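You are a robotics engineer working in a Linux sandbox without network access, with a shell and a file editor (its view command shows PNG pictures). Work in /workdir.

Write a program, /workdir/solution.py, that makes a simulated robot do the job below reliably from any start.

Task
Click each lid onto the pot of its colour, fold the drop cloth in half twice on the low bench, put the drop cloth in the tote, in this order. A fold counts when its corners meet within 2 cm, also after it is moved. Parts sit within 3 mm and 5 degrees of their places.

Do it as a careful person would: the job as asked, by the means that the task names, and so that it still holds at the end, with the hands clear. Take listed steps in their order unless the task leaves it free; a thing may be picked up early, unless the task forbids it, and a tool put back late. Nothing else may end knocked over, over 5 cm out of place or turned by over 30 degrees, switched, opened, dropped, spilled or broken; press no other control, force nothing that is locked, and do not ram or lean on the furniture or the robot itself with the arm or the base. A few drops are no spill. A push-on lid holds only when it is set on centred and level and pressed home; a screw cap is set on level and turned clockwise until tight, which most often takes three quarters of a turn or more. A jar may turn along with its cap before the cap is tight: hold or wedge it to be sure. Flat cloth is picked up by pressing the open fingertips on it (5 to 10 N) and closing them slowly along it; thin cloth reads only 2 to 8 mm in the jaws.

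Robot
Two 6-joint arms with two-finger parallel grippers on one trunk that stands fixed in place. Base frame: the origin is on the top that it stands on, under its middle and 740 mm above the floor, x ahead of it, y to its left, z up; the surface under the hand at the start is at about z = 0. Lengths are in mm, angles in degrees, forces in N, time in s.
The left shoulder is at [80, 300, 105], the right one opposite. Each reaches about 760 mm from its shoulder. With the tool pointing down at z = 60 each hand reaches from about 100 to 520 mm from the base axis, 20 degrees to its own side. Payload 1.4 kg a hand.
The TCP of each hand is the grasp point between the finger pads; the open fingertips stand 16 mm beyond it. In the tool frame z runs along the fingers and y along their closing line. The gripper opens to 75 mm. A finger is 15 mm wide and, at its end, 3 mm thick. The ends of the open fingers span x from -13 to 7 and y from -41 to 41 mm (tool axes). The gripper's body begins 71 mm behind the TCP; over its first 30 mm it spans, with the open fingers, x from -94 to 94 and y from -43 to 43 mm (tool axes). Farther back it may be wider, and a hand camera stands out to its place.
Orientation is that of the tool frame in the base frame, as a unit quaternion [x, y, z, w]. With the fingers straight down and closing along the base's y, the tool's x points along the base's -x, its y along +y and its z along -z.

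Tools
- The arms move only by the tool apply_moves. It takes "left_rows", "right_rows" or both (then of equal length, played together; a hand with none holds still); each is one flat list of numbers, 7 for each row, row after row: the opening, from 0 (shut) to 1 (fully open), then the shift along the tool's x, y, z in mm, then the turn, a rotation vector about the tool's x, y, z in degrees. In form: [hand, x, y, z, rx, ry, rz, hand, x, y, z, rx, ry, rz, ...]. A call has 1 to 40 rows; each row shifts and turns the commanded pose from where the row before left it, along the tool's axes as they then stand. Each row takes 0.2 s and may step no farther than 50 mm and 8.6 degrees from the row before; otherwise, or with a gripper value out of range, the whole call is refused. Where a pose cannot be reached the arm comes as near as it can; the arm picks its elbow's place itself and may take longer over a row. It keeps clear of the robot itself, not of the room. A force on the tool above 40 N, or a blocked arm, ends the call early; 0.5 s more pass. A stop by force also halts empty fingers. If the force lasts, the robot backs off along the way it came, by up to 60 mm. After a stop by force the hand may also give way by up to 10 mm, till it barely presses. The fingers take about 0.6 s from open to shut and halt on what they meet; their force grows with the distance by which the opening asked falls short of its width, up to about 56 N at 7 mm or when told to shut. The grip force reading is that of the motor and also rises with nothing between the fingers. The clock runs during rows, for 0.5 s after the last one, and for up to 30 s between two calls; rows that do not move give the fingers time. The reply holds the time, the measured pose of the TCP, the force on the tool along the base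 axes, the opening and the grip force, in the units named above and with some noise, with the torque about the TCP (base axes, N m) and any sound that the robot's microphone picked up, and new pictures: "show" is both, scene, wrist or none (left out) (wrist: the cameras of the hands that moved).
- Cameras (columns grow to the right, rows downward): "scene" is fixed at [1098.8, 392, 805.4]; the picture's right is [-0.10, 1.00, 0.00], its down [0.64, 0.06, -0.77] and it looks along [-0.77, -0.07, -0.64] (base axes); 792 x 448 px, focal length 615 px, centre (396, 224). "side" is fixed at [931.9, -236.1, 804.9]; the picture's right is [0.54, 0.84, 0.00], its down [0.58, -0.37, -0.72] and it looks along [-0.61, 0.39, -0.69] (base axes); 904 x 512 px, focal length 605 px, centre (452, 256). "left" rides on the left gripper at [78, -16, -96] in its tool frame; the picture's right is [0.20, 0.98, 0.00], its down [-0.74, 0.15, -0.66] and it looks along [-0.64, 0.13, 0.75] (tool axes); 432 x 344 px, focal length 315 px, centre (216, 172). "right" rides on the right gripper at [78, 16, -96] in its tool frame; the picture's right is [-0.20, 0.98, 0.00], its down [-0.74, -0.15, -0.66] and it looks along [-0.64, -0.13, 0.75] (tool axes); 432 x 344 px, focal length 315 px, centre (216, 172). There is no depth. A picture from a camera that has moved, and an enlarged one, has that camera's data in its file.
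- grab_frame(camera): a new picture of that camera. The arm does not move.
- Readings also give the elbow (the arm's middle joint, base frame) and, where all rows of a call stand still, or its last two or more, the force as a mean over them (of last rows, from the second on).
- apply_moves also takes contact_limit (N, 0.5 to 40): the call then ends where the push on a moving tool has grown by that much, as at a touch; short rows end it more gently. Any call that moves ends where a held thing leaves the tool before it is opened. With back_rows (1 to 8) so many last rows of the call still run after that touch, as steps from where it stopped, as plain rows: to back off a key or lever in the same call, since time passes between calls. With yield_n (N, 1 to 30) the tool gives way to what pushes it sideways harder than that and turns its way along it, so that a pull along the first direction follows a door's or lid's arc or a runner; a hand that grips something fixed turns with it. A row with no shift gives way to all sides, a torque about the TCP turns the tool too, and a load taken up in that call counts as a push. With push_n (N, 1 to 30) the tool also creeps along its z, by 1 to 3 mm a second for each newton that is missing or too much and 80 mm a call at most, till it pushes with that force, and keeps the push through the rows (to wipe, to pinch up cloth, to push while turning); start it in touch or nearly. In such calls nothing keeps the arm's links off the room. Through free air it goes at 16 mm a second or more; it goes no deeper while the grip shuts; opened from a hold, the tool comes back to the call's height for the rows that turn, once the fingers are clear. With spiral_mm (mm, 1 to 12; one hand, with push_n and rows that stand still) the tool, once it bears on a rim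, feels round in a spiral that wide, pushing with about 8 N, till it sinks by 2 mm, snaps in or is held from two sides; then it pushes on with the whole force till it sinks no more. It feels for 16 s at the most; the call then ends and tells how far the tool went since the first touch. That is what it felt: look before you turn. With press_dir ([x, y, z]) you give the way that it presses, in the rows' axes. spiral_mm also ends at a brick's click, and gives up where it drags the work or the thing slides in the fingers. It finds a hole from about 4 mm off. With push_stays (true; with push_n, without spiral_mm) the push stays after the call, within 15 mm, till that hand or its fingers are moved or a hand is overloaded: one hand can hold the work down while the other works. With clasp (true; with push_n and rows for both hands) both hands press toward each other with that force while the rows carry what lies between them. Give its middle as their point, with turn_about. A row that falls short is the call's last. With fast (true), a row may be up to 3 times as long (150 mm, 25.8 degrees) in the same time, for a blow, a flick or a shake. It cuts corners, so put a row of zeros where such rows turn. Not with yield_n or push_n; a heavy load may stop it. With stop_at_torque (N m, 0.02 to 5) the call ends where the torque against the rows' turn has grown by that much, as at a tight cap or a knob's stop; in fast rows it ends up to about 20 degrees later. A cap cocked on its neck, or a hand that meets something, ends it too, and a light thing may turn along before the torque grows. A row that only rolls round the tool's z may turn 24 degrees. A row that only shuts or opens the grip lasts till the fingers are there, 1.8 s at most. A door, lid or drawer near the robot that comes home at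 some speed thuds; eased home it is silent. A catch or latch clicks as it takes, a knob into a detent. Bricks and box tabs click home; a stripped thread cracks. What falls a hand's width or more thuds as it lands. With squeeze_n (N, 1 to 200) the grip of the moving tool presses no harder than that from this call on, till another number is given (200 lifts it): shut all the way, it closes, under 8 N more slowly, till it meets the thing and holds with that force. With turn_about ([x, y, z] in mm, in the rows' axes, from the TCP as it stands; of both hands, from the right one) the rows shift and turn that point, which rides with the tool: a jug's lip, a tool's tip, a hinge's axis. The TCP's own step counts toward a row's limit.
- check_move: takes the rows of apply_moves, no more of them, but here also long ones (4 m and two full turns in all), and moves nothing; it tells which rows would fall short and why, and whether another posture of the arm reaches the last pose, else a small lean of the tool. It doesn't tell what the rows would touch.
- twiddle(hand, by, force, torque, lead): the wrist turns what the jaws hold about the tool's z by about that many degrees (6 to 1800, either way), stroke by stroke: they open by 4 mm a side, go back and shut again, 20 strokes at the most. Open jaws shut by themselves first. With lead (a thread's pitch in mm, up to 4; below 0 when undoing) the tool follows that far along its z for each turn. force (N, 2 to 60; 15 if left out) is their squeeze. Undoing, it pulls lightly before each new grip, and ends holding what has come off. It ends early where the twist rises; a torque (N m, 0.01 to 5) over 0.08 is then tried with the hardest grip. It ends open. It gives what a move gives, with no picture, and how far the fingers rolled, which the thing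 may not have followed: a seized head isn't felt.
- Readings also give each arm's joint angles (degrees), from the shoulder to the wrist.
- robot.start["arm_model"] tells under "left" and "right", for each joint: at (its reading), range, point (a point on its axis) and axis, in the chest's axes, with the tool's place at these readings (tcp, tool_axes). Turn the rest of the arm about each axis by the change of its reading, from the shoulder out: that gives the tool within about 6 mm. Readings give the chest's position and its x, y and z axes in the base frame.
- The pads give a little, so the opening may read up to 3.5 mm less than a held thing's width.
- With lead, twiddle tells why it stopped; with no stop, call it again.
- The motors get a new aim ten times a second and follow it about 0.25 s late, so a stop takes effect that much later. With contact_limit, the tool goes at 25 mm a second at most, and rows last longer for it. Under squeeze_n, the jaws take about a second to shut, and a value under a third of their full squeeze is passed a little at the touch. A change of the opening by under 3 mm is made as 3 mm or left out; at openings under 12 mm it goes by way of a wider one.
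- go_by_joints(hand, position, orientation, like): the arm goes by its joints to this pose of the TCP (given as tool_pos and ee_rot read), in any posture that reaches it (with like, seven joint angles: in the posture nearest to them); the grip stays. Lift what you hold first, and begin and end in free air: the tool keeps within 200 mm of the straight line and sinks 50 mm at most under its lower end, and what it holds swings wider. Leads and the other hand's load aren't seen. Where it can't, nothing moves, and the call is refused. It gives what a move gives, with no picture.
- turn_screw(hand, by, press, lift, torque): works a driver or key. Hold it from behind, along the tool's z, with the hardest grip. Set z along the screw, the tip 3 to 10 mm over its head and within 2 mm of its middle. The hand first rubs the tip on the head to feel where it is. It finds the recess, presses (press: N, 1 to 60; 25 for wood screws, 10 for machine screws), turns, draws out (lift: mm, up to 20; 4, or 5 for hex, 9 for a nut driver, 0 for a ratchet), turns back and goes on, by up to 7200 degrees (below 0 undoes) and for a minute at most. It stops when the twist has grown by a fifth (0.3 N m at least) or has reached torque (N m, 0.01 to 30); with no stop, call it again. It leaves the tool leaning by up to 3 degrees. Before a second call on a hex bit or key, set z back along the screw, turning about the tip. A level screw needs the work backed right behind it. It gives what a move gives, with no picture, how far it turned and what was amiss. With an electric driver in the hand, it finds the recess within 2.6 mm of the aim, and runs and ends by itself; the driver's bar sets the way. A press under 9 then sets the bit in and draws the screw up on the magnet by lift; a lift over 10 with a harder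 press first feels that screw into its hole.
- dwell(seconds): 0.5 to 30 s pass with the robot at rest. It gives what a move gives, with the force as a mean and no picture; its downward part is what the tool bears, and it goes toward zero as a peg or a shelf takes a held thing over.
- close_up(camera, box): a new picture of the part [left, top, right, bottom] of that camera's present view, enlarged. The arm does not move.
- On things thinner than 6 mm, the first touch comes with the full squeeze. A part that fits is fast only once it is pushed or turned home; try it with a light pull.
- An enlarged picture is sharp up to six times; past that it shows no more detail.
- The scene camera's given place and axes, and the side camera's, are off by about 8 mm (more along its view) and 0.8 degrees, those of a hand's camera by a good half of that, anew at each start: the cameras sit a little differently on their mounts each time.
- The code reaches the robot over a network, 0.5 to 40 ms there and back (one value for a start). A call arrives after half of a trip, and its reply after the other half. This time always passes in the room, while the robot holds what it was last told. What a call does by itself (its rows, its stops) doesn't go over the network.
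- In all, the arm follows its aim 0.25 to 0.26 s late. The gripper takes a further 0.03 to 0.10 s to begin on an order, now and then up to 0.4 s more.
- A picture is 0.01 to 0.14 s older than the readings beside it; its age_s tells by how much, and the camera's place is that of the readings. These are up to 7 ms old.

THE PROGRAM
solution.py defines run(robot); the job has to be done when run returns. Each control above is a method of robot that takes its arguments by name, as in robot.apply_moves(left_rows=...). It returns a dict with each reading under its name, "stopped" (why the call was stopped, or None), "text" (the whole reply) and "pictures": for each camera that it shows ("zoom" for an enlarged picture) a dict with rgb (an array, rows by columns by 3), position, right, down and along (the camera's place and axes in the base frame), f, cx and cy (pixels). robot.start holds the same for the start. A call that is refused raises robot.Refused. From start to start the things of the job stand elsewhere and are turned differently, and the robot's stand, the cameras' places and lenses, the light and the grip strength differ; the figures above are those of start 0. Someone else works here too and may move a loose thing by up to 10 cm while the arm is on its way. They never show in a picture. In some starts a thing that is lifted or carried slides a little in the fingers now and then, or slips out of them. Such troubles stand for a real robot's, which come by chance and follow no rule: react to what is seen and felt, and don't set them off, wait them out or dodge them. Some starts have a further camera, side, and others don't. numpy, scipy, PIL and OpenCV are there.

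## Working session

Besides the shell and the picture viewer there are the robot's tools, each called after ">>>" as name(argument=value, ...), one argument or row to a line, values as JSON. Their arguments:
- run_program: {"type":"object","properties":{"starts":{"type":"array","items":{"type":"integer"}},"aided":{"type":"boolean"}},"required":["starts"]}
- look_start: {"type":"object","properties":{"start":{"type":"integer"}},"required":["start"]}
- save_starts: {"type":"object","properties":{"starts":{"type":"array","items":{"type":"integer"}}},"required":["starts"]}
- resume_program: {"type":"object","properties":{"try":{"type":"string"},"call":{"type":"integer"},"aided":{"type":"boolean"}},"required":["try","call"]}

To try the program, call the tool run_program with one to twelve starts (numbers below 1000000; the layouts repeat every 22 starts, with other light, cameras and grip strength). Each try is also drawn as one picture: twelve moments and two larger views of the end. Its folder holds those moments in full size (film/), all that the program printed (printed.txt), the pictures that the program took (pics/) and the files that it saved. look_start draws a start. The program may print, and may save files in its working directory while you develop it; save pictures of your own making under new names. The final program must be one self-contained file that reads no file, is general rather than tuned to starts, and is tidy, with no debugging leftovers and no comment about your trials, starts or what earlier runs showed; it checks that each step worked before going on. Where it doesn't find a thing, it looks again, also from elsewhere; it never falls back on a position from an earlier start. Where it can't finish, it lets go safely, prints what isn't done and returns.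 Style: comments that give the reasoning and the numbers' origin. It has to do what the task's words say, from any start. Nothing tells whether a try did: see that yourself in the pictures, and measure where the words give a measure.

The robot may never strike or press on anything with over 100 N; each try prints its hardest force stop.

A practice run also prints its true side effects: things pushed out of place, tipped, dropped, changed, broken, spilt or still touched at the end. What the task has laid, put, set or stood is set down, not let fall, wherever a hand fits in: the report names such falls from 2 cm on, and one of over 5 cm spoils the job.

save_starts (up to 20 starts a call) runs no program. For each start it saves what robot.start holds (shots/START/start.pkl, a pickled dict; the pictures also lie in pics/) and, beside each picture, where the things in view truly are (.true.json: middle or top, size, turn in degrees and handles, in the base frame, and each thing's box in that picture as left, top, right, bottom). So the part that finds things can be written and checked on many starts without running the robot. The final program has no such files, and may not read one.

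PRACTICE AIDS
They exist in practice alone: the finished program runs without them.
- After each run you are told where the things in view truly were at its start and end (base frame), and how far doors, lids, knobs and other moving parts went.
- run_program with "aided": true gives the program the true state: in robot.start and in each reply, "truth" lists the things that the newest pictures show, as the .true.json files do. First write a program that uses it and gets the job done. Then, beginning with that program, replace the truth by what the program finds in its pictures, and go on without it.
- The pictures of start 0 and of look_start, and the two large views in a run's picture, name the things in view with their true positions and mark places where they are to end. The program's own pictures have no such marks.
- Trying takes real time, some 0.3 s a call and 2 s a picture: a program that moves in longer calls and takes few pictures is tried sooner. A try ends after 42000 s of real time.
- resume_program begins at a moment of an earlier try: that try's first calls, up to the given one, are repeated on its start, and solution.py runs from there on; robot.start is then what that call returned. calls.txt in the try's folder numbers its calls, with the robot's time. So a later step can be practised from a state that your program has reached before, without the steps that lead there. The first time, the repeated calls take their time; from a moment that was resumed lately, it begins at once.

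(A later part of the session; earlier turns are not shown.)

```bash
cd /workdir; cat src/j_stow.py src/z_run.py exp/util.py cl.sh full.sh mk.sh build.py; ls runs/085_*/ | head -150; ls dev exp
```

```text
# ----------------------------------------------------------------------------
# Stowing: only one arm reaches into the tote. Hung from one hand the layers would fan out,
# so the hand drags the cloth over the rim, where friction keeps them together.
# ----------------------------------------------------------------------------

# The fingertips' ways in the tote's axes: along its length, toward its far wall, and up. They are
# low, or the side corners would hang and tuck under. The last legs swing the cloth round, till its
# long side lies along the tote's. Led by the fold's end, the open corners run 150 mm to the side
# and must still cross the near wall; led by the centre, they trail and need a wider swing.
WAY_BY_FOLD_END = ((-5, -150, 80), (3, -80, 72), (18, 0, 55), (55, 62, 35), (118, 78, 25))
WAY_BY_CENTRE = ((-45, -145, 82), (-45, -60, 74), (-25, 66, 52), (45, 80, 36), (118, 80, 26))
HITCH = 180.0  # dragged by a corner, the cloth turns like a trailer of this length


class Stower(Folder):
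    def plan_drag(self, arm, stops, trail):
        """Postures for these stops. The hand turns along with the cloth, which at first trails
        at this heading."""
        tail, tip, postures = arm.tip + HITCH * along(trail), arm.tip, [arm.q]
        for stop in stops:
            for tip in np.linspace(tip, stop, 10):
                tail = tip + HITCH * unit(at_height(tail - tip, 0))
            postures.append(self.upright(arm, stop, heading(tail - tip) + arm.hold.yaw, postures[-1]))
        return postures

    def cloth_on_rim(self):
        """How long a part of the tote's rim shows its colour to no fixed camera."""
        tote, middle = self.tote, Tote.HALF - Tote.WALL / 2
        turning = np.array([(1, 1), (-1, 1), (-1, -1), (1, -1), (1, 1)]) * middle
        rim = tote.place + np.c_[through(turning, 25), np.full(100, Tote.HEIGHT)] @ tote.axes.T
        seen, blue = np.zeros((2, 100), bool)
        for shot in self.fixed_shots(box_corners(tote.place + 30 * UP, [220, 200, 30])):
            keep(self, shot, 'rim')
            near = rim[:, None] + np.vstack([4 * RING[::12], 9 * RING[::12], -8 * UP])
            seen |= shot.sees(rim)
            blue |= shot.sees(rim) & (shot.sample(shot.scores["blue"], near).max(1) > 0.4)
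        note('rim', seen.sum(), np.flatnonzero(seen & ~blue))
        return (seen & ~blue).mean() * 4 * middle.sum()

    def strain_of_stow(self, arm, lower):
        """The leading corner may lie 20 mm farther out, or 10 mm nearer the tote, than it seems."""
        corner, pinch, _ = self.plan_stow(lower)
        return self.strain_at_bench(arm, pinch.place(corner) + 20 * unit(corner.place - arm.base),
                                    corner.inward + np.pi, 20, opening=pinch.opening, alone=True
                                    )[0][0] + shortfall(self.room(corner.place), 45, 20) / 3

    def draw_in(self, lower, taker):
        """The near hand presses on the cloth and slides it to where the taker reaches it."""
        def shifted(shift):
            return {arm: Corner(corner.place + shift, corner.inward) for arm, corner in lower.items()}

        arm, (frame, width) = self.near, self.frame_of(lower)
        outline = frame(*grid(np.array([0, -WIDTH / 2]), np.array([0, width])))
        shift = min((length * way for length in (50, 85, 120) for way in RING[::3]), key=lambda shift: (
            self.strain_of_stow(taker, shifted(shift)) + norm(shift) / 25
            + shortfall(self.room(outline + shift), 30, -np.inf).sum() / 3))
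        place = outline.mean(0) + 55 * unit(shift)  # ahead of the middle, so that it does not turn
        tool = self.plan_touch(arm, place, heading(place - arm.base), opening=40)
        self.set_jaws({arm: 40})
        self.among(self.drapes(35), lambda: self.travel(arm, arm.for_tip(place + 42 * UP, tool)))
        # The arm gives 3 mm to the newton, so this presses with about 6 N and lags by 25 mm.
        for stop in (-12 * UP, shift + 25 * unit(shift) - 12 * UP, shift + 60 * UP):
            self.straight(arm, place + stop - tool @ TIP, tool, speed=60, rest=1)
            note('slide', shift, arm.tip, self.reply[arm.name + '_force'])
        self.among(self.drapes(50), lambda: self.park(outline + shift, [arm]))
        return shifted(shift)

    def plan_stow(self, lower):
        """Of the two closed corners, the one that points at the tote leads: a pinch there need
        not get every layer, since the folds join them. Gives it, its pinch and the hand's stops."""
        tote, (frame, width) = self.tote, self.frame_of(lower)
        if along(frame.yaw) @ (tote.place - frame(0)) > 0:
            corner, pinch, way = lower[self.far], scoop(26, np.pi), WAY_BY_FOLD_END
        else:
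            corner = Corner(frame(-WIDTH / 2), self.inward(self.far, frame))
            pinch, way = scoop(20, np.pi), WAY_BY_CENTRE
        signs = np.sign([tote.axes[:, 0] @ (frame(0) - frame(0, width)),
                         tote.axes[:, 1] @ (tote.place - corner.place), 1])
        stops = at_height(tote.place, 0) + way * signs @ tote.axes.T
        # The first pull keeps within 60 degrees of the corner's own way, or it would fold it over.
        off = np.clip(wrap(heading(stops[0] - corner.place) - corner.inward - np.pi), -60 * DEG, 60 * DEG)
        first = pinch.place(corner) - 50 * along(corner.inward + off)
        first[2] = np.clip(120 - self.room(first), 25, 85)
        return corner, pinch, [first, *stops]

    def stow(self, lower):
        """Whether the cloth has come to lie within the tote's walls."""
        self.look_for_tote()
        tote = self.tote
        arm = min(self.arms, key=lambda arm: norm(arm.base - tote.place))
        if self.strain_of_stow(arm, lower) > 22:
            lower = self.draw_in(lower, arm)
        corner, pinch, stops = self.plan_stow(lower)
        corner = self.take_stack(arm, corner, pinch, layered=True, spread=20)
        see(self, 'scooped')
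        postures = self.plan_drag(arm, stops, corner.inward)
        for k in range(1, len(postures)):
            path = through(postures[k - 1:k + 1], 12)
            note('clear', self.clearance(arm, path, touch=30).min())
            if not self.follow({arm: path}, 90, rest=1):
                raise Trouble(f"the cloth was not carried through: {self.stop}")
            see(self, 'stow %d' % k)
        # Raising the hand draws the cloth's tail in.
        for up in (100, 130):
            if self.cloth_on_rim() > 25:
                high = self.upright(arm, at_height(arm.tip, up), yaw_of(arm.pose[1]), arm.q)
                self.follow({arm: through([arm.q, high, arm.q], 12)}, 90, rest=1)
                see(self, 'drawn')
        self.lift_off([arm])
        self.carry({arm: [at_height(arm.tip - 30 * unit(at_height(arm.tip - arm.base, 0)), 130)]})
        self.among(self.drapes(70), lambda: self.park(square_round(tote.place, 150, 100, 30), [arm]))
        see(self, 'stowed')
        return self.cloth_on_rim() <= 25


# ----------------------------------------------------------------------------
# The job
# ----------------------------------------------------------------------------

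PATIENCE = 1700.0  # s on the robot's clock, after which the cloth gets no new attempt


def put_cloth_away(worker):
    """Gives what could not be done. After a setback the cloth is taken up as it lies."""
    for attempt in itertools.count(1):
        try:
            if not any(arm.hold for arm in worker.arms):
                worker.look_for_tote()
            inside = worker.stow(worker.fold_again(worker.fold_once()))
            return [] if inside else ["the cloth hangs over the tote's rim"]
        except SETBACKS as trouble:
            note('TROUBLE', trouble, '' if isinstance(trouble, Trouble) else traceback.format_exc())
            see(worker, 'trouble')
            last = worker.reply["clock"] > PATIENCE or attempt > 40
            with suppress(*SETBACKS):
                worker.regroup(last)
            if last:
                return [f"the cloth is not folded and stowed: {trouble}"]


def run(robot):
    worker = Stower(robot)
    worker.survey()
    undone = worker.fit_lids()
    save(worker, 'lids')
    undone += put_cloth_away(worker)
    print("Not done: " + "; ".join(undone) if undone else "Done.")
def V(*a): return np.array(a,float)
def truth_corners(m): return np.array([t for t in m.robot.truth if t['name']=='drop cloth'][0]['own_corners'])
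def see(m,text):
    if not m.robot.truth: return note('##',text,'t=%.0f'%m.reply['clock'])
    t=[]
    for s in m.fixed_shots():
        keep(m,s,text);t=[t for t in m.robot.truth if t['name']=='drop cloth'] or t
    if not t: note('##',text,'not in view');return
    c=np.array(t[0]['own_corners'])
    note('##',text,'t=%.0f'%m.reply['clock'],c.astype(int).tolist(),'sides',norm(c-np.roll(c,-1,0)).astype(int),[(a.name[0],int(norm(c-a.tip).argmin()),int(norm(c-a.tip).min()),a.opening,'F' if a.hold.fit else 'N' if a.hold.neat else 'r') for a in m.arms if a.hold])
cd /workdir; (sed -n '1,/^def run/p' src/z_run.py | sed '$d' | sed "s/^PATIENCE = [0-9.]*/PATIENCE = ${1:-800}/"; cat <<'E'
def main(robot):
    m = Stower(robot)
    m.survey()
    save(m, 'lids')
    print(put_cloth_away(m))
E
) | sh mk.sh
cd /workdir; sed 's/^def run(robot)/def main(robot)/' src/z_run.py | sh mk.sh
cd /workdir; cat exp/util.py - > exp/_x.py; python3 build.py exp/_x.py
import sys,glob,re
src=''.join(open(f).read() for f in sorted(glob.glob('/workdir/src/[a-y]_*.py')))
open('/workdir/dev/lib.py','w').write(src+'\ndef note(*a): print(*a)\ndef keep(*a): pass\ndef see(*a): pass\ndef save(*a,**k): pass\n')
if len(sys.argv)>1:
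    open('/workdir/solution.py','w').write(src+'\n\n'+open('/workdir/dev/devtools.py').read()+'\n\n'+open(sys.argv[1]).read())
else:
    src+=open(glob.glob('/workdir/src/z_*.py')[0]).read()
    open('/workdir/solution.py','w').write(re.sub(r'(?m)^ *(note|keep|see|save)\(.*\n','',src))
runs/085_start0/:
calls.txt
film.png
lids.pkl
notes.txt
printed.txt
replies.pkl
short.pkl
solution.py

runs/085_start1/:
calls.txt
film.png
lids.pkl
nipped.pkl
notes.txt
once.pkl
printed.txt
replies.pkl
short.pkl
solution.py
twice.pkl

runs/085_start10/:
calls.txt
film.png
lids.pkl
nipped.pkl
notes.txt
once.pkl
printed.txt
replies.pkl
short.pkl
solution.py

runs/085_start12/:
calls.txt
film.png
lids.pkl
nipped.pkl
notes.txt
once.pkl
printed.txt
replies.pkl
short.pkl
solution.py
twice.pkl

runs/085_start13/:
calls.txt
film.png
lids.pkl
nipped.pkl
notes.txt
once.pkl
printed.txt
replies.pkl
short.pkl
solution.py
twice.pkl

runs/085_start14/:
calls.txt
film.png
lids.pkl
nipped.pkl
notes.txt
once.pkl
printed.txt
replies.pkl
short.pkl
solution.py
twice.pkl

runs/085_start15/:
calls.txt
film.png
lids.pkl
nipped.pkl
notes.txt
once.pkl
printed.txt
replies.pkl
short.pkl
solution.py
twice.pkl

runs/085_start19/:
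calls.txt
film.png
lids.pkl
nipped.pkl
notes.txt
once.pkl
printed.txt
replies.pkl
short.pkl
solution.py
twice.pkl

runs/085_start3/:
calls.txt
film.png
lids.pkl
nipped.pkl
notes.txt
once.pkl
printed.txt
replies.pkl
short.pkl
solution.py
twice.pkl

runs/085_start5/:
calls.txt
film.png
lids.pkl
nipped.pkl
notes.txt
once.pkl
printed.txt
replies.pkl
short.pkl
solution.py
twice.pkl

runs/085_start6/:
calls.txt
film.png
lids.pkl
notes.txt
printed.txt
replies.pkl
solution.py

runs/085_start7/:
calls.txt
film.png
lids.pkl
nipped.pkl
notes.txt
once.pkl
printed.txt
replies.pkl
short.pkl
solution.py
twice.pkl
dev:
__pycache__
an1.py
an10.py
an11.py
an2.py
an3.py
an4.py
an5.py
an6.py
an7.py
an8.py
an9.py
at.py
bl.py
cam.py
cd.py
ch.py
cm.py
cn.py
crop.py
cs.pkl
cs.py
cv.py
d1.py
d2.py
d3.py
d4.py
d5.py
dbg.py
devtools.py
folds.pkl
gr.py
hc.py
kept.py
kin.py
ks.py
land.py
lay.py
layouts.pkl
lc.py
lib.py
lw.py
ly.py
mock.py
mv.py
nt.sh
ov.sh
pics.py
pinches.py
pk.py
pl.py
pl10.py
pl11.py
pl12.py
pl2.py
pl3.py
pl4.py
pl5.py
pl6.py
pl7.py
pl8.py
pl9.py
pnp.pkl
pots0.py
pt.py
replay.py
rob.py
rp.py
sh1.py
st.py
t1.py
t2.py
tc.py
tr.py
two.py
v1.py
v2.py
v3.py
v4.py
v5.py
v6.py
zc.py
zf.py
zh.py
zl.py

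exp:
_x.py
c0.py
c1.py
cross.py
e1.py
e2.py
e3.py
e4.py
f1.py
f2.py
f3.py
lab_crease.py
lab_cross.py
lab_drag.py
lab_flip.py
lab_pinch.py
lab_stow.py
lab_sweep.py
lab_turn.py
lab_twist.py
lab_way.py
sol020.py
util.py
```

```bash
cd /workdir; cat dev/devtools.py; cat dev/ov.sh; cat dev/ks.py; cat dev/kept.py
```

```text
import pickle, time, traceback, sys, os
np.set_printoptions(precision=1, suppress=True, linewidth=170)
_take = Mover.take
def take(self, reply):
    _take(self, reply)
    extra = [l for l in reply['text'].split('\n') if not any(l.startswith(a) for a in ('clock', 'stops so far', 'left_', 'right_', 'chest', 'left joints', 'right joints', 'pics/', 'picture', 'Picture'))]
    if (extra or reply['stopped']) and not os.environ.get('QUIET'): note('   !', reply['clock'], reply['stopped'], [e[:150] for e in extra])
Mover.take = take
def slim(r):
    return dict(r, pictures={c: dict(p, rgb=int(p['rgb'].sum(dtype=np.int64))) for c, p in r.get('pictures', {}).items()})
class Recorder:
    def __init__(s, robot):
        s._r = robot; s.start = robot.start; s.Refused = robot.Refused; s.n = 0
        s._f = open('replies.pkl', 'wb'); pickle.dump(('start', {}, slim(robot.start)), s._f); s.truth = robot.start.get('truth')
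    def __getattr__(s, name):
        def call(**k):
            r = getattr(s._r, name)(**k); s.n += 1; CALLS[0] = s.n
            pickle.dump((name, k, slim(r)), s._f); s._f.flush()
            if r.get('truth'): s.truth = r['truth']
            return r
        return call
def run(robot):
    main(robot if type(robot).__name__ == 'Replay' else Recorder(robot))
LOG = []
def note(*a):
    line = ' '.join('%.2f' % x if isinstance(x, float) else str(x) for x in a)
    if os.environ.get('QUIET'): return
    if os.path.basename(os.getcwd()) == 'dev': print(line)
    else: open('notes.txt', 'a').write('%d: %s\n' % (CALLS[0], line))
CALLS = [0]
class _P(pickle.Pickler):
    def persistent_id(s, o):
        if isinstance(o, type) and globals().get(o.__name__) is o and o.__module__ == _P.__module__: return o.__name__
        if isinstance(o, Recorder): return 'robot'
def save(m, name='state', **more):
    m.__dict__.update(more)
    for s in [*m.wide.values(), *m.mounts.values()]: s.__dict__.pop('scores', None); s.__dict__.pop('tints', None)
    _P(open(name + '.pkl', 'wb')).dump(dict(m.__dict__, sightings=[])); print('saved', name, 'after own call', CALLS[0])
def load(robot, run, kind, name='state'):
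    import glob
    class U(pickle.Unpickler):
        def persistent_load(s, n): return robot if n == 'robot' else globals()[n]
    d = U(open(glob.glob('/workdir/runs/%s*/%s.pkl' % (run, name))[0], 'rb')).load()
    m = kind.__new__(kind); m.__dict__.update(d)
    for u in m.cameras.values(): u.expected = u.value.copy(); u.give = u.give * 0.05
    return m
def cloth(m, text=''):
    t = [t for t in m.robot.truth if t['name'] == 'drop cloth']
    if not t: print(text, 'cloth not in view'); return None
    c = np.array(t[0]['own_corners']); print(text, 't=%.0f' % m.reply['clock'], c.astype(int).tolist(), 'sides', norm(c - np.roll(c, -1, 0)), 'open', t[0]['lies_open'], 'top', t[0]['top_z']); return c
def peek(m, text='', box=None):
    n = 'side' if 'side' in m.wide else 'scene'
    m.robot.grab_frame(camera=n); return cloth(m, text)
def keep(m, shot, tag=''):
    if os.path.basename(os.getcwd()) == 'dev' or not m.robot.truth: return
    t = [t for t in m.robot.truth if t['name'] == 'drop cloth']
    d = dict(rgb=shot.rgb, place=shot.place, axes=shot.axes, f=shot.f, centre=shot.centre, hidden=np.packbits(shot.hidden > 0), hand=isinstance(shot, HandShot), tag=tag, call=CALLS[0],
             corners=np.array(t[0]['own_corners']) if t else None, middle=t[0]['centre'] if t else None)
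    pickle.dump(d, open('kept.pkl', 'ab'))
for d in runs/$1_*; do echo "== ${d##*/}: $(grep -E '##|TROUBLE' $d/notes.txt | grep -v -E '## (flaps|trouble|hang|half)' | sed -E 's/^([0-9]+): ## /\1 /; s/ t=[0-9]+ \[\[.*\]\] sides \[[^]]*\]//; s/\(.([lr]).,\s*([0-9]), ([0-9]+), [0-9.]+, .([FNr]).\)/\1\2\4/g; s/[][,]//g; s/: TROUBLE/ !!/' | cut -c1-70 | tr '\n' '|')"; done
"""ks.py RUN regex cols [width]: kept shots whose 'name tag H|F' matches; fixed ones cropped round the cloth"""
from kept import *
import re
cols=int(sys.argv[3]);W=int(sys.argv[4]) if len(sys.argv)>4 else 1700//cols
ims=[]
for s in shots(sys.argv[1]):
    t='%s %s %s'%(s.name,s.tag,'H' if s.hand else 'F')
    if not re.search(sys.argv[2],t): continue
    im=s.rgb
    if not s.hand and s.corners is not None:
        P=np.vstack([s.corners,[s.middle],2*np.array(s.middle)-s.corners]);u=s.pixel(P);c=(u.min(0)+u.max(0))/2;h=max(np.ptp(u[:,0])/2,np.ptp(u[:,1])/2/.8)+90/s.mm_per_pixel(P.mean(0));k=W/2/h
        im=cv2.warpAffine(im,np.array([[k,0,W/2-k*c[0]],[0,k,W*.4-k*c[1]]]),(W,int(W*.8)),flags=cv2.INTER_CUBIC)
    else: im=cv2.resize(im,(W,int(W*im.shape[0]/im.shape[1])),interpolation=cv2.INTER_AREA)[:int(W*.8)].copy()
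    ims.append(label(im,t[4:-2]))
print(len(ims));sheet(ims,cols,'/workdir/view/a.png')
import sys,glob,pickle,numpy as np,cv2
sys.path.insert(0,'/workdir/dev')
import lib
from cam import sheet
np.set_printoptions(precision=1,suppress=True,linewidth=170)
def shots(pat):
    out=[]
    for f in sorted(glob.glob('/workdir/runs/'+pat+'*/kept.pkl')):
        h=open(f,'rb')
        while True:
            try: d=pickle.load(h)
            except EOFError: break
            s=lib.Shot.__new__(lib.Shot);s.__dict__.update(d);s.size=np.array(s.rgb.shape[1::-1])
            s.hidden=np.unpackbits(d['hidden'])[:s.size.prod()].reshape(s.rgb.shape[:2]);s.name=f.split('/')[-2].replace('_start','/')+':%d'%s.call
            out.append(s)
    return out
def label(im,t): cv2.putText(im,t,(3,12),0,.42,(255,0,255),1);return im
```

```bash
cd /workdir; cat > dev/gaps.py <<'E'
import sys,re,ast,numpy as np,itertools
for run in sys.argv[1:]:
    print('==',run)
    L=open(f'/workdir/runs/{run}/notes.txt').read().split('\n')
    on=False
    for l in L:
        if 'TROUBLE' in l: print('  ',l[:150])
        m=re.search(r'## (.*?) t=(\d+) (\[\[.*?\]\])',l)
        if not m: continue
        name=m.group(1)
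        if name=='nipped': on=True
        if name=='trouble': on=False
        if on and name not in('hang','half','creep'):
            c=np.array(ast.literal_eval(m.group(3)))
            d=lambda i,j:int(np.linalg.norm(c[i]-c[j]))
            print('  %-9s t=%s 0-3 %3d 1-2 %3d | 0-1 %3d 2-3 %3d 0-2 %3d 1-3 %3d'%(name,m.group(2),d(0,3),d(1,2),d(0,1),d(2,3),d(0,2),d(1,3)),str(c.tolist()).replace(' ',''))
E
python3 dev/gaps.py 085_start19 085_start13 085_start12 085_start7 085_start15
```

```text
== 085_start19
  nipped    t=436 0-3  99 1-2 130 | 0-1 346 2-3 312 0-2 338 1-3 357 [[447,300,17],[327,-25,15],[220,49,11],[354,331,2]]
  placed    t=466 0-3  29 1-2  24 | 0-1 347 2-3 314 0-2 331 1-3 332 [[381,374,1],[236,58,3],[255,68,15],[394,350,12]]
  folded    t=469 0-3   8 1-2  13 | 0-1 347 2-3 337 0-2 343 1-3 341 [[381,374,1],[236,58,3],[242,60,15],[383,366,3]]
  patted    t=481 0-3   8 1-2   3 | 0-1 351 2-3 343 0-2 349 1-3 344 [[381,374,1],[232,56,2],[234,57,4],[383,366,3]]
  side 221  t=522 0-3   7 1-2  10 | 0-1 292 2-3 290 0-2 297 1-3 285 [[376,354,1],[280,81,40],[282,76,49],[377,347,3]]
  dragged   t=525 0-3   8 1-2   9 | 0-1 304 2-3 303 0-2 309 1-3 297 [[317,235,1],[233,19,198],[237,18,207],[318,227,3]]
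  placed    t=548 0-3   8 1-2   8 | 0-1  37 2-3  33 0-2  40 1-3  30 [[319,245,1],[328,216,23],[331,220,30],[320,237,3]]
  folded    t=559 0-3   8 1-2  17 | 0-1  27 2-3  13 0-2  16 1-3  20 [[319,245,1],[332,223,12],[325,239,15],[320,237,3]]
  patted    t=570 0-3   3 1-2  21 | 0-1  27 2-3   9 0-2   9 1-3  26 [[319,245,1],[332,223,11],[324,243,9],[317,243,2]]
  scooped   t=595 0-3   3 1-2  21 | 0-1  26 2-3   9 0-2   9 1-3  25 [[330,246,1],[340,223,10],[333,243,9],[327,244,2]]
  stow 1    t=598 0-3   3 1-2  20 | 0-1  25 2-3   9 0-2   8 1-3  25 [[329,249,1],[342,229,11],[332,247,9],[326,247,2]]
  stow 2    t=602 0-3   2 1-2  22 | 0-1  27 2-3   8 0-2   8 1-3  27 [[297,274,1],[322,280,12],[300,276,9],[298,272,2]]
  stow 3    t=604 0-3   2 1-2  22 | 0-1  28 2-3   8 0-2   9 1-3  27 [[301,322,1],[325,329,15],[304,323,10],[302,320,2]]
  stow 4    t=606 0-3   4 1-2  22 | 0-1  25 2-3   9 0-2  10 1-3  22 [[303,385,36],[325,376,45],[303,378,44],[305,386,40]]
  stow 5    t=608 0-3   4 1-2  20 | 0-1  16 2-3   6 0-2   9 1-3  20 [[296,473,5],[310,469,13],[290,475,12],[292,475,6]]
  stow 6    t=610 0-3   3 1-2  21 | 0-1  17 2-3   6 0-2   9 1-3  19 [[297,559,5],[309,550,13],[292,563,12],[295,562,6]]
  stowed    t=618 0-3   3 1-2  21 | 0-1  17 2-3   6 0-2   9 1-3  19 [[297,559,5],[309,550,13],[292,563,12],[295,562,6]]
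== 085_start13
   227: TROUBLE no corner of the cloth lies flat 
   357: TROUBLE no corner of the cloth lies flat 
  nipped    t=1024 0-3 155 1-2 174 | 0-1 322 2-3 317 0-2 357 1-3 362 [[486,391,4],[426,74,14],[257,117,18],[334,425,12]]
  placed    t=1056 0-3  37 1-2  47 | 0-1 348 2-3 309 0-2 330 1-3 332 [[329,455,1],[219,124,1],[259,133,24],[347,430,23]]
  folded    t=1059 0-3  20 1-2  19 | 0-1 348 2-3 339 0-2 349 1-3 338 [[329,455,1],[215,126,1],[232,119,6],[337,442,14]]
  patted    t=1072 0-3  18 1-2  16 | 0-1 349 2-3 342 0-2 352 1-3 341 [[329,455,1],[213,125,1],[227,118,6],[336,443,13]]
  side 241  t=1114 0-3  19 1-2  15 | 0-1 296 2-3 294 0-2 309 1-3 282 [[325,430,1],[257,143,33],[262,130,40],[329,415,12]]
  dragged   t=1117 0-3  19 1-2  15 | 0-1 302 2-3 294 0-2 312 1-3 285 [[267,324,1],[215,86,181],[225,78,189],[271,309,12]]
  placed    t=1140 0-3  14 1-2  13 | 0-1  34 2-3  29 0-2  40 1-3  21 [[259,330,1],[279,305,15],[289,312,21],[263,317,7]]
  folded    t=1146 0-3  15 1-2  28 | 0-1  34 2-3  27 0-2  26 1-3  21 [[259,330,1],[282,308,15],[285,335,5],[264,317,8]]
  patted    t=1156 0-3  16 1-2  16 | 0-1  22 2-3  28 0-2  27 1-3  15 [[258,330,1],[276,324,13],[285,335,4],[263,317,9]]
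  scooped   t=1184 0-3  15 1-2  19 | 0-1  18 2-3  26 0-2  20 1-3  10 [[269,332,1],[277,321,13],[289,335,6],[269,318,7]]
  stow 1    t=1186 0-3  14 1-2  20 | 0-1  18 2-3  25 0-2  20 1-3   9 [[274,336,1],[283,326,13],[293,342,6],[276,323,7]]
  stow 2    t=1190 0-3  15 1-2  18 | 0-1  18 2-3  25 0-2  20 1-3  10 [[296,428,1],[310,428,13],[305,445,7],[308,420,7]]
  stow 3    t=1192 0-3  15 1-2  20 | 0-1  19 2-3  25 0-2  20 1-3  10 [[305,472,1],[319,472,14],[312,490,8],[317,465,7]]
  stow 4    t=1194 0-3  44 1-2  22 | 0-1  54 2-3  17 0-2  59 1-3  14 [[371,538,1],[339,508,34],[331,527,44],[342,522,31]]
  stow 5    t=1196 0-3  34 1-2  31 | 0-1  32 2-3  14 0-2  49 1-3  22 [[390,556,5],[370,570,26],[358,593,8],[368,582,7]]
  stow 6    t=1198 0-3  33 1-2  35 | 0-1  22 2-3  14 0-2  47 1-3  23 [[382,646,5],[367,657,17],[370,692,10],[373,678,8]]
  stowed    t=1208 0-3  34 1-2  36 | 0-1  22 2-3  14 0-2  48 1-3  24 [[382,646,5],[367,657,17],[370,693,10],[373,679,8]]
== 085_start12
   185: TROUBLE no corner of the cloth lies flat 
   321: TROUBLE no corner of the cloth lies flat 
   444: TROUBLE no corner of the cloth lies flat 
  nipped    t=1083 0-3 101 1-2 112 | 0-1 315 2-3 338 0-2 349 1-3 338 [[384,413,16],[278,116,16],[377,64,8],[481,386,3]]
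  placed    t=1116 0-3  28 1-2  27 | 0-1 314 2-3 334 0-2 330 1-3 320 [[412,400,27],[273,118,19],[253,112,1],[404,410,1]]
  folded    t=1118 0-3  15 1-2   9 | 0-1 339 2-3 340 0-2 343 1-3 336 [[400,419,15],[264,108,5],[256,107,1],[403,414,1]]
  patted    t=1131 0-3  16 1-2   8 | 0-1 342 2-3 339 0-2 346 1-3 335 [[397,421,8],[257,108,5],[250,107,1],[405,409,1]]
  side 234  t=1173 0-3  13 1-2  19 | 0-1 299 2-3 294 0-2 293 1-3 300 [[395,404,13],[298,124,53],[299,127,34],[400,402,1]]
  dragged   t=1176 0-3  11 1-2  18 | 0-1 298 2-3 295 0-2 287 1-3 307 [[316,280,11],[254,72,216],[253,71,198],[321,281,1]]
  placed    t=1199 0-3   7 1-2  17 | 0-1  37 2-3  31 0-2  27 1-3  42 [[315,284,7],[335,271,36],[332,266,19],[318,287,1]]
  folded    t=1209 0-3   6 1-2  23 | 0-1  19 2-3  20 0-2  17 1-3  15 [[315,284,6],[327,299,3],[328,280,17],[318,287,1]]
  patted    t=1218 0-3   6 1-2  15 | 0-1  20 2-3  13 0-2  14 1-3  14 [[314,284,5],[327,299,1],[327,287,10],[317,288,1]]
  scooped   t=1243 0-3   5 1-2  15 | 0-1  19 2-3  14 0-2  13 1-3  16 [[326,285,5],[339,299,1],[338,287,10],[327,288,1]]
  stow 1    t=1245 0-3   5 1-2  14 | 0-1  19 2-3  12 0-2  11 1-3  15 [[319,285,5],[327,302,1],[329,290,9],[319,289,1]]
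  stow 2    t=1250 0-3   5 1-2  14 | 0-1  18 2-3  12 0-2  10 1-3  15 [[274,326,5],[258,335,1],[270,335,9],[271,326,1]]
  stow 3    t=1252 0-3   5 1-2  14 | 0-1  19 2-3  12 0-2  10 1-3  16 [[260,413,5],[247,427,1],[258,423,9],[257,414,1]]
  stow 4    t=1254 0-3   3 1-2  14 | 0-1  19 2-3   7 0-2   7 1-3  17 [[266,516,3],[259,534,2],[263,521,7],[263,517,1]]
  stow 5    t=1256 0-3  18 1-2  24 | 0-1  18 2-3  21 0-2  15 1-3  31 [[299,565,60],[289,581,61],[286,557,59],[301,557,44]]
  stow 6    t=1258 0-3  21 1-2  19 | 0-1  19 2-3  22 0-2  12 1-3  39 [[332,613,5],[325,631,5],[321,613,11],[328,592,5]]
  drawn     t=1261 0-3  16 1-2  21 | 0-1  17 2-3  13 0-2  12 1-3  31 [[353,646,6],[348,663,5],[343,643,12],[344,632,5]]
  drawn     t=1265 0-3  16 1-2  22 | 0-1  18 2-3  12 0-2  12 1-3  31 [[366,669,6],[361,687,5],[356,666,12],[356,656,5]]
  stowed    t=1277 0-3  16 1-2  22 | 0-1  18 2-3  12 0-2  12 1-3  31 [[366,669,6],[361,687,5],[356,666,12],[356,656,5]]
== 085_start7
   192: TROUBLE no corner of the cloth lies flat 
   332: TROUBLE no corner of the cloth lies flat 
  nipped    t=944 0-3  90 1-2  93 | 0-1 317 2-3 315 0-2 312 1-3 342 [[326,141,40],[415,445,16],[322,453,19],[244,148,2]]
  placed    t=974 0-3  26 1-2  42 | 0-1 351 2-3 307 0-2 330 1-3 328 [[275,132,2],[361,473,4],[373,446,34],[294,151,2]]
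  folded    t=977 0-3  23 1-2   3 | 0-1 348 2-3 329 0-2 350 1-3 328 [[279,134,1],[361,473,4],[362,474,7],[295,151,3]]
  patted    t=989 0-3  22 1-2   3 | 0-1 352 2-3 333 0-2 353 1-3 332 [[267,125,2],[353,467,4],[352,468,7],[282,142,3]]
  side 232  t=1032 0-3  10 1-2   3 | 0-1 285 2-3 282 0-2 285 1-3 282 [[312,157,42],[348,438,4],[348,438,7],[312,159,32]]
  dragged   t=1036 0-3  10 1-2   3 | 0-1 303 2-3 295 0-2 301 1-3 297 [[272,89,197],[297,322,4],[297,322,7],[270,89,187]]
  placed    t=1058 0-3  11 1-2   4 | 0-1  33 2-3  33 0-2  32 1-3  34 [[309,311,24],[297,335,4],[297,336,8],[304,304,17]]
  folded    t=1064 0-3   6 1-2   3 | 0-1  20 2-3  22 0-2  19 1-3  22 [[301,319,16],[297,335,4],[297,336,7],[295,316,16]]
  patted    t=1073 0-3  12 1-2   2 | 0-1  13 2-3  18 0-2  14 1-3  18 [[299,323,7],[297,336,3],[297,337,5],[291,324,16]]
  scooped   t=1096 0-3  11 1-2   4 | 0-1  13 2-3  18 0-2  15 1-3  16 [[323,326,7],[320,339,3],[324,341,4],[316,329,15]]
  stow 1    t=1098 0-3  10 1-2   8 | 0-1  13 2-3  18 0-2  15 1-3  13 [[331,332,7],[323,342,4],[330,347,4],[324,334,15]]
  stow 2    t=1103 0-3   9 1-2   7 | 0-1  12 2-3  17 0-2  14 1-3  14 [[256,404,8],[245,399,4],[242,406,4],[253,399,16]]
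  stow 3    t=1105 0-3   9 1-2   8 | 0-1  15 2-3  15 0-2  14 1-3  13 [[225,490,8],[212,483,4],[211,491,4],[220,486,15]]
  stow 4    t=1107 0-3   9 1-2  14 | 0-1  17 2-3  15 0-2  13 1-3  14 [[227,596,19],[215,594,6],[216,604,16],[220,589,19]]
  stow 5    t=1110 0-3  12 1-2  26 | 0-1  20 2-3  15 0-2  22 1-3  29 [[251,639,45],[243,650,30],[246,658,55],[251,643,57]]
  stow 6    t=1112 0-3  17 1-2  25 | 0-1   8 2-3  18 0-2  27 1-3  21 [[289,683,71],[284,682,64],[292,704,53],[295,699,71]]
  drawn     t=1115 0-3  21 1-2  25 | 0-1  13 2-3  24 0-2  35 1-3  22 [[292,674,72],[285,682,64],[293,704,54],[299,694,76]]
  drawn     t=1118 0-3  23 1-2  25 | 0-1  18 2-3  29 0-2  41 1-3  20 [[298,666,69],[290,682,65],[298,705,56],[305,686,78]]
  stowed    t=1126 0-3  23 1-2  25 | 0-1  18 2-3  30 0-2  40 1-3  20 [[298,665,68],[290,681,65],[298,704,56],[305,685,79]]
== 085_start15
  nipped    t=498 0-3 141 1-2 179 | 0-1 307 2-3 332 0-2 351 1-3 362 [[226,173,1],[305,470,2],[477,419,5],[353,111,4]]
  placed    t=528 0-3  45 1-2  34 | 0-1 312 2-3 349 0-2 332 1-3 333 [[262,177,4],[347,478,15],[327,503,1],[217,171,3]]
  folded    t=530 0-3  21 1-2  18 | 0-1 337 2-3 349 0-2 349 1-3 338 [[239,165,4],[338,488,3],[327,503,1],[218,171,3]]
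  patted    t=542 0-3  17 1-2  17 | 0-1 342 2-3 349 0-2 354 1-3 338 [[220,160,2],[332,484,3],[323,499,1],[206,170,3]]
  side 233  t=601 0-3  20 1-2  17 | 0-1 289 2-3 294 0-2 303 1-3 281 [[270,176,37],[326,458,3],[318,473,1],[254,188,36]]
  dragged   t=604 0-3 142 1-2  16 | 0-1 213 2-3 311 0-2 228 1-3 300 [[281,144,69],[290,347,3],[283,362,1],[214,128,194]]
  placed    t=630 0-3 192 1-2  16 | 0-1 205 2-3  37 0-2 222 1-3  23 [[415,184,3],[286,344,3],[277,358,1],[289,329,21]]
  folded    t=640 0-3 191 1-2  16 | 0-1 205 2-3  32 0-2 222 1-3  17 [[415,184,3],[287,345,3],[277,358,1],[291,330,10]]
  patted    t=649 0-3 192 1-2  15 | 0-1 208 2-3  32 0-2 223 1-3  18 [[415,184,3],[285,347,3],[276,359,1],[290,330,8]]
  scooped   t=677 0-3 187 1-2  12 | 0-1 205 2-3  37 0-2 214 1-3  24 [[413,182,3],[294,350,3],[296,362,1],[293,326,9]]
  stow 1    t=679 0-3 189 1-2  13 | 0-1 205 2-3  36 0-2 215 1-3  23 [[448,209,4],[304,356,3],[304,369,1],[305,333,9]]
  stow 2    t=683 0-3 186 1-2  12 | 0-1 205 2-3  40 0-2 213 1-3  28 [[453,488,27],[262,417,4],[251,423,3],[287,405,9]]
  stow 3    t=685 0-3 185 1-2  12 | 0-1 204 2-3  44 0-2 213 1-3  31 [[465,524,33],[264,501,6],[254,509,6],[287,479,9]]
  stow 4    t=687 0-3 186 1-2  12 | 0-1 198 2-3  68 0-2 205 1-3  56 [[467,558,67],[270,578,55],[264,587,61],[288,541,17]]
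  stow 5    t=690 0-3 186 1-2  12 | 0-1 199 2-3  76 0-2 202 1-3  64 [[491,616,7],[300,672,5],[300,684,5],[305,609,19]]
  stow 6    t=692 0-3 188 1-2  10 | 0-1 201 2-3  82 0-2 203 1-3  71 [[502,626,7],[354,763,5],[360,772,5],[327,697,9]]
  stowed    t=699 0-3 188 1-2  10 | 0-1 201 2-3  82 0-2 203 1-3  71 [[502,626,7],[354,763,5],[360,772,5],[327,697,9]]
```

```bash
cd /workdir; python3 dev/gaps.py 085_start1 085_start14 085_start5 085_start3 085_start10 | cut -c1-150; cat runs/085_start19/printed.txt
```

```text
== 085_start1
   215: TROUBLE no corner of the cloth lies flat 
  nipped    t=572 0-3 152 1-2 157 | 0-1 309 2-3 323 0-2 348 1-3 355 [[241,-55,18],[422,-305,2],[551,-214,5],[357,44,17]]
  placed    t=605 0-3  35 1-2  33 | 0-1 310 2-3 343 0-2 328 1-3 327 [[282,-50,26],[451,-310,11],[437,-339,1],[257,-46,1]]
  folded    t=608 0-3  26 1-2  18 | 0-1 334 2-3 343 0-2 340 1-3 339 [[265,-46,21],[449,-325,3],[437,-339,1],[249,-51,1]]
  patted    t=620 0-3  10 1-2  18 | 0-1 336 2-3 345 0-2 345 1-3 337 [[253,-48,7],[446,-324,3],[437,-340,1],[246,-52,1]]
  side 231  t=660 0-3  14 1-2  18 | 0-1 278 2-3 289 0-2 290 1-3 277 [[297,-60,42],[435,-299,3],[428,-316,1],[297,-59,28]]
  dragged   t=664 0-3  13 1-2  17 | 0-1 294 2-3 299 0-2 303 1-3 289 [[245,-13,198],[358,-202,3],[352,-218,1],[245,-8,185]]
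  placed    t=689 0-3  14 1-2  17 | 0-1  24 2-3  36 0-2  36 1-3  20 [[360,-204,24],[362,-215,2],[357,-232,1],[362,-197,11]]
  folded    t=694 0-3  27 1-2  20 | 0-1  15 2-3  34 0-2  10 1-3  17 [[362,-226,8],[361,-211,3],[356,-231,1],[359,-200,16]]
  patted    t=704 0-3  20 1-2  20 | 0-1  15 2-3  27 0-2   9 1-3  17 [[360,-228,7],[359,-213,3],[355,-233,1],[354,-213,20]]
  scooped   t=728 0-3  23 1-2  20 | 0-1  16 2-3  28 0-2   8 1-3  17 [[363,-222,6],[362,-206,3],[357,-226,1],[356,-204,19]]
  stow 1    t=730 0-3  23 1-2  21 | 0-1  16 2-3  29 0-2   9 1-3  17 [[396,-179,6],[390,-164,3],[391,-185,1],[385,-163,20]]
  stow 2    t=732 0-3  23 1-2  21 | 0-1  16 2-3  29 0-2  10 1-3  18 [[416,-117,6],[407,-104,2],[411,-125,1],[403,-104,20]]
  stow 3    t=734 0-3  23 1-2  21 | 0-1  15 2-3  30 0-2  10 1-3  18 [[398,-48,6],[392,-34,2],[392,-55,1],[387,-32,20]]
  stow 4    t=737 0-3  24 1-2  20 | 0-1  17 2-3  29 0-2  17 1-3  24 [[469,95,12],[457,106,6],[459,86,1],[451,96,28]]
  stow 5    t=740 0-3  21 1-2  13 | 0-1  31 2-3  46 0-2  42 1-3  38 [[467,212,15],[450,211,41],[438,212,46],[462,232,11]]
  stow 6    t=742 0-3 139 1-2  15 | 0-1  17 2-3 146 0-2  17 1-3 133 [[397,167,28],[397,175,12],[383,171,18],[498,262,14]]
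  stowed    t=750 0-3 140 1-2  15 | 0-1  17 2-3 147 0-2  17 1-3 133 [[397,167,28],[397,175,12],[383,171,18],[498,263,13]]
== 085_start14
   168: TROUBLE no corner of the cloth lies flat 
  nipped    t=680 0-3 110 1-2 138 | 0-1 311 2-3 313 0-2 339 1-3 331 [[268,-27,18],[418,-299,2],[539,-231,4],[363,28,2]]
  placed    t=713 0-3  27 1-2  29 | 0-1 317 2-3 337 0-2 336 1-3 319 [[294,-34,27],[437,-317,8],[424,-343,1],[286,-35,1]]
  folded    t=717 0-3  19 1-2  13 | 0-1 339 2-3 337 0-2 349 1-3 326 [[271,-31,10],[428,-332,3],[425,-345,1],[287,-37,1]]
  patted    t=729 0-3  19 1-2  15 | 0-1 339 2-3 338 0-2 351 1-3 326 [[269,-31,7],[428,-331,3],[425,-346,1],[286,-37,1]]
  side 227  t=772 0-3  13 1-2  14 | 0-1 281 2-3 297 0-2 294 1-3 284 [[314,-48,37],[412,-310,3],[411,-324,1],[315,-43,25]]
  dragged   t=777 0-3  13 1-2  13 | 0-1 285 2-3 293 0-2 295 1-3 283 [[264,1,197],[355,-188,3],[355,-201,1],[268,9,187]]
  placed    t=804 0-3  13 1-2   6 | 0-1  32 2-3  38 0-2  38 1-3  31 [[364,-181,23],[361,-206,3],[359,-212,1],[372,-178,12]]
  folded    t=810 0-3  34 1-2   6 | 0-1  17 2-3  39 0-2  17 1-3  34 [[373,-212,12],[359,-206,3],[360,-212,1],[374,-178,16]]
  patted    t=820 0-3  23 1-2   4 | 0-1  16 2-3  26 0-2  15 1-3  23 [[373,-215,8],[358,-209,3],[360,-212,1],[370,-193,16]]
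  scooped   t=845 0-3  26 1-2   4 | 0-1  16 2-3  28 0-2  14 1-3  24 [[377,-210,8],[363,-204,3],[365,-208,1],[371,-185,16]]
  stow 1    t=847 0-3  27 1-2   5 | 0-1  16 2-3  28 0-2  14 1-3  24 [[406,-169,7],[390,-166,3],[393,-170,1],[394,-146,16]]
  stow 2    t=849 0-3  28 1-2   4 | 0-1  18 2-3  29 0-2  16 1-3  25 [[428,-103,6],[410,-104,3],[413,-107,1],[412,-82,16]]
  stow 3    t=851 0-3  27 1-2   4 | 0-1  17 2-3  30 0-2  16 1-3  26 [[428,-28,7],[411,-30,3],[414,-33,1],[413,-7,16]]
  stow 4    t=854 0-3  29 1-2  14 | 0-1  15 2-3  34 0-2  18 1-3  19 [[477,229,14],[463,227,21],[473,221,30],[448,234,10]]
  stow 5    t=856 0-3  28 1-2  16 | 0-1  18 2-3  39 0-2  25 1-3  25 [[491,232,23],[474,233,30],[474,217,35],[471,248,10]]
  stow 6    t=859 0-3  47 1-2   2 | 0-1 114 2-3 136 0-2 115 1-3 134 [[511,231,37],[417,166,28],[417,164,29],[502,269,10]]
  stowed    t=867 0-3  47 1-2   2 | 0-1 116 2-3 137 0-2 117 1-3 135 [[512,231,36],[416,166,28],[416,164,29],[502,269,10]]
== 085_start5
   177: TROUBLE no corner of the cloth lies flat 
  nipped    t=647 0-3 129 1-2  95 | 0-1 302 2-3 304 0-2 329 1-3 316 [[504,-250,4],[364,18,2],[275,-14,16],[384,-298,10]]
  span 325  t=871 0-3 482 1-2 467 | 0-1 335 2-3 308 0-2 582 1-3 560 [[405,-311,68],[461,19,96],[357,10,552],[367,-298,549]]
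  flaps     t=883 0-3 329 1-2 287 | 0-1 231 2-3 226 0-2 342 1-3 420 [[297,-37,1],[387,176,10],[623,29,83],[578,-193,74]]
  span 592  t=939 0-3 444 1-2 451 | 0-1 325 2-3 336 0-2 559 1-3 166 [[392,-547,555],[322,-366,294],[351,11,540],[345,-202,279]]
  flaps     t=950 0-3 397 1-2 374 | 0-1 295 2-3 240 0-2 529 1-3 148 [[495,-247,71],[375,14,1],[617,263,141],[442,144,26]]
  span 317  t=994 0-3 479 1-2 448 | 0-1 283 2-3 352 0-2 574 1-3 541 [[391,-286,550],[371,-3,540],[470,75,110],[414,-271,71]]
  put       t=1065 0-3 150 1-2 130 | 0-1 315 2-3 354 0-2 370 1-3 353 [[521,-245,4],[400,46,14],[271,29,1],[384,-307,6]]
  nipped    t=1110 0-3 130 1-2  94 | 0-1 314 2-3 317 0-2 344 1-3 325 [[501,-245,4],[376,44,2],[284,23,9],[376,-281,9]]
  placed    t=1145 0-3  28 1-2  21 | 0-1 321 2-3 293 0-2 312 1-3 303 [[383,-345,4],[277,-41,1],[270,-54,17],[390,-322,19]]
  folded    t=1148 0-3   5 1-2  30 | 0-1 322 2-3 314 0-2 317 1-3 320 [[382,-344,5],[273,-40,1],[257,-53,24],[382,-341,10]]
  patted    t=1160 0-3   6 1-2  29 | 0-1 321 2-3 324 0-2 326 1-3 319 [[381,-344,3],[269,-43,1],[245,-48,17],[381,-342,9]]
  placed    t=1190 0-3   5 1-2  35 | 0-1 320 2-3 319 0-2 322 1-3 318 [[377,-341,4],[258,-43,1],[255,-44,36],[377,-338,9]]
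  side 187  t=1231 0-3   5 1-2  38 | 0-1 291 2-3 270 0-2 272 1-3 289 [[381,-318,4],[274,-47,22],[309,-55,9],[382,-315,9]]
  dragged   t=1235 0-3   5 1-2  49 | 0-1 291 2-3 272 0-2 277 1-3 287 [[343,-214,4],[239,25,135],[270,0,165],[343,-211,9]]
  placed    t=1261 0-3   5 1-2  43 | 0-1  49 2-3  25 0-2  23 1-3  47 [[349,-222,5],[335,-175,11],[326,-217,3],[350,-220,10]]
  folded    t=1266 0-3   3 1-2  52 | 0-1  49 2-3  46 0-2  45 1-3  47 [[349,-222,5],[327,-179,17],[304,-223,1],[350,-220,8]]
  patted    t=1276 0-3   4 1-2  52 | 0-1  51 2-3  47 0-2  45 1-3  49 [[348,-223,3],[326,-179,17],[303,-223,1],[350,-221,7]]
  scooped   t=1303 0-3   5 1-2  53 | 0-1  51 2-3  47 0-2  45 1-3  50 [[353,-219,2],[330,-175,17],[308,-221,1],[355,-218,7]]
  stow 1    t=1306 0-3   4 1-2  53 | 0-1  51 2-3  46 0-2  45 1-3  50 [[409,-137,2],[375,-101,17],[366,-151,1],[410,-136,6]]
  stow 2    t=1308 0-3   4 1-2  52 | 0-1  51 2-3  46 0-2  44 1-3  49 [[422,-109,2],[387,-75,17],[380,-124,1],[423,-107,6]]
  stow 3    t=1310 0-3   6 1-2  52 | 0-1  51 2-3  47 0-2  44 1-3  49 [[452,-46,2],[414,-15,17],[412,-65,1],[454,-43,7]]
  stow 4    t=1312 0-3  18 1-2  49 | 0-1  49 2-3  45 0-2  30 1-3  51 [[509,140,71],[470,155,45],[487,148,91],[519,149,58]]
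  stow 5    t=1315 0-3  15 1-2  30 | 0-1  62 2-3  62 0-2  71 1-3  57 [[487,134,66],[477,178,23],[500,196,32],[500,140,59]]
  stow 6    t=1317 0-3  16 1-2  93 | 0-1  82 2-3  46 0-2  32 1-3  79 [[467,130,22],[493,207,9],[439,131,6],[483,129,21]]
  stowed    t=1325 0-3  17 1-2  93 | 0-1  82 2-3  46 0-2  31 1-3  79 [[466,130,22],[493,207,9],[439,131,6],[483,129,21]]
== 085_start3
  nipped    t=476 0-3  82 1-2  91 | 0-1 336 2-3 312 0-2 335 1-3 336 [[433,349,8],[363,20,3],[277,52,2],[351,356,2]]
  placed    t=506 0-3  32 1-2  37 | 0-1 345 2-3 319 0-2 346 1-3 320 [[402,433,1],[250,123,1],[283,108,10],[405,403,13]]
  folded    t=509 0-3  18 1-2  19 | 0-1 345 2-3 343 0-2 360 1-3 328 [[402,433,1],[252,122,1],[257,103,2],[401,415,3]]
  patted    t=521 0-3  23 1-2  20 | 0-1 346 2-3 341 0-2 362 1-3 326 [[402,433,1],[250,122,1],[255,102,3],[403,410,3]]
  placed    t=567 0-3  23 1-2  44 | 0-1 347 2-3 321 0-2 344 1-3 324 [[374,414,1],[207,109,1],[247,94,14],[366,392,3]]
   399: TROUBLE a corner of the cloth is not to be had 
   524: TROUBLE no corner of the cloth lies flat 
  nipped    t=1201 0-3 137 1-2  96 | 0-1 309 2-3 312 0-2 313 1-3 348 [[488,300,3],[348,24,5],[268,77,13],[371,372,1]]
  placed    t=1236 0-3  29 1-2  27 | 0-1 351 2-3 317 0-2 333 1-3 337 [[387,425,1],[273,92,1],[288,107,18],[404,403,11]]
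  folded    t=1238 0-3  15 1-2  22 | 0-1 350 2-3 319 0-2 329 1-3 340 [[387,424,1],[272,93,1],[285,111,5],[395,411,3]]
  patted    t=1250 0-3  19 1-2   5 | 0-1 352 2-3 335 0-2 348 1-3 339 [[386,424,1],[268,92,1],[271,95,5],[395,407,3]]
  side 228  t=1292 0-3  19 1-2  17 | 0-1 289 2-3 269 0-2 285 1-3 273 [[379,395,1],[318,113,29],[313,121,44],[385,377,3]]
  dragged   t=1295 0-3  17 1-2  17 | 0-1 299 2-3 289 0-2 301 1-3 286 [[329,276,1],[279,51,192],[273,61,205],[334,259,3]]
  placed    t=1321 0-3  19 1-2  20 | 0-1  58 2-3  48 0-2  65 1-3  39 [[338,312,1],[344,255,12],[336,254,31],[340,293,3]]
  folded    t=1326 0-3  18 1-2  35 | 0-1  51 2-3  12 0-2  19 1-3  33 [[338,312,1],[339,263,16],[338,298,14],[341,294,3]]
  patted    t=1336 0-3  19 1-2  23 | 0-1  40 2-3  10 0-2  17 1-3  23 [[339,313,1],[336,276,17],[339,299,12],[341,294,3]]
  scooped   t=1417 0-3  19 1-2  24 | 0-1  40 2-3  11 0-2  17 1-3  23 [[349,312,1],[343,275,17],[346,299,12],[350,293,3]]
  stow 1    t=1420 0-3  19 1-2  24 | 0-1  40 2-3  11 0-2  17 1-3  23 [[349,312,1],[343,275,17],[346,299,12],[350,293,3]]
  stow 2    t=1424 0-3  19 1-2  25 | 0-1  42 2-3  12 0-2  18 1-3  25 [[252,335,1],[289,325,19],[265,329,13],[271,334,3]]
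  stow 3    t=1426 0-3  18 1-2  25 | 0-1  42 2-3  13 0-2  18 1-3  27 [[254,384,2],[292,377,20],[267,379,14],[272,385,3]]
  stow 4    t=1428 0-3  20 1-2  27 | 0-1  69 2-3  56 0-2  60 1-3  58 [[262,430,46],[317,394,22],[292,382,24],[282,433,47]]
  stow 5    t=1430 0-3  19 1-2  33 | 0-1 139 2-3 154 0-2 160 1-3 130 [[277,507,5],[356,392,11],[346,362,1],[296,508,8]]
  stow 6    t=1432 0-3  19 1-2  33 | 0-1 221 2-3 237 0-2 247 1-3 209 [[281,600,5],[361,394,10],[353,363,1],[299,594,7]]
  drawn     t=1435 0-3  18 1-2  33 | 0-1 239 2-3 256 0-2 267 1-3 227 [[294,624,5],[362,394,10],[353,363,1],[311,616,7]]
  drawn     t=1439 0-3  18 1-2  32 | 0-1 248 2-3 264 0-2 276 1-3 235 [[306,637,5],[364,395,11],[355,365,1],[322,627,7]]
  stowed    t=1446 0-3  19 1-2  33 | 0-1 248 2-3 263 0-2 275 1-3 235 [[305,636,5],[365,395,11],[355,365,1],[322,626,7]]
== 085_start10
   145: TROUBLE no corner of the cloth lies flat 
   237: TROUBLE no corner of the cloth lies flat 
   342: TROUBLE the cloth was not carried through: stopped in row 15 (right hand): the held thing left the tool; the commanded pose is now the measure
  nipped    t=1022 0-3 150 1-2 119 | 0-1 317 2-3 278 0-2 313 1-3 338 [[345,-323,1],[279,-12,2],[398,-14,10],[487,-278,24]]
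  span 333  t=1247 0-3 451 1-2 469 | 0-1 270 2-3 326 0-2 567 1-3 526 [[382,-273,544],[379,-3,534],[451,35,72],[462,-290,100]]
  flaps     t=1258 0-3 236 1-2 303 | 0-1 306 2-3 318 0-2 424 1-3 398 [[628,-273,59],[589,31,69],[296,-14,6],[402,-314,1]]
  span 594  t=1310 0-3 453 1-2 470 | 0-1 317 2-3 341 0-2 558 1-3 187 [[382,-504,546],[272,-333,302],[369,54,551],[265,-146,294]]
  flaps     t=1320 0-3 419 1-2 436 | 0-1 301 2-3 296 0-2 554 1-3 170 [[519,-573,112],[291,-409,1],[439,-25,146],[289,-239,5]]
  span 339  t=1365 0-3 482 1-2 468 | 0-1 348 2-3 298 0-2 588 1-3 559 [[442,-352,70],[470,-5,76],[372,3,534],[373,-295,544]]
  put       t=1398 0-3 183 1-2 170 | 0-1 346 2-3 343 0-2 389 1-3 385 [[408,-373,1],[258,-61,1],[409,16,17],[570,-287,5]]
  nipped    t=1442 0-3 155 1-2 147 | 0-1 315 2-3 344 0-2 364 1-3 360 [[405,-351,12],[271,-65,3],[395,13,17],[550,-294,6]]
  placed    t=1469 0-3  34 1-2  28 | 0-1 321 2-3 349 0-2 343 1-3 329 [[413,-309,18],[287,-13,10],[263,0,1],[386,-327,6]]
  folded    t=1471 0-3  29 1-2  14 | 0-1 332 2-3 349 0-2 345 1-3 337 [[405,-314,23],[274,-9,3],[263,0,1],[387,-327,4]]
  patted    t=1484 0-3   3 1-2  18 | 0-1 337 2-3 349 0-2 351 1-3 335 [[387,-330,7],[277,-11,3],[262,-1,1],[386,-328,5]]
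   917: TROUBLE the cloth lies out of the left hand's reach 
saved lids after own call 48
saved short after own call 216
saved nipped after own call 260
saved once after own call 298
saved twice after own call 365
[]
```

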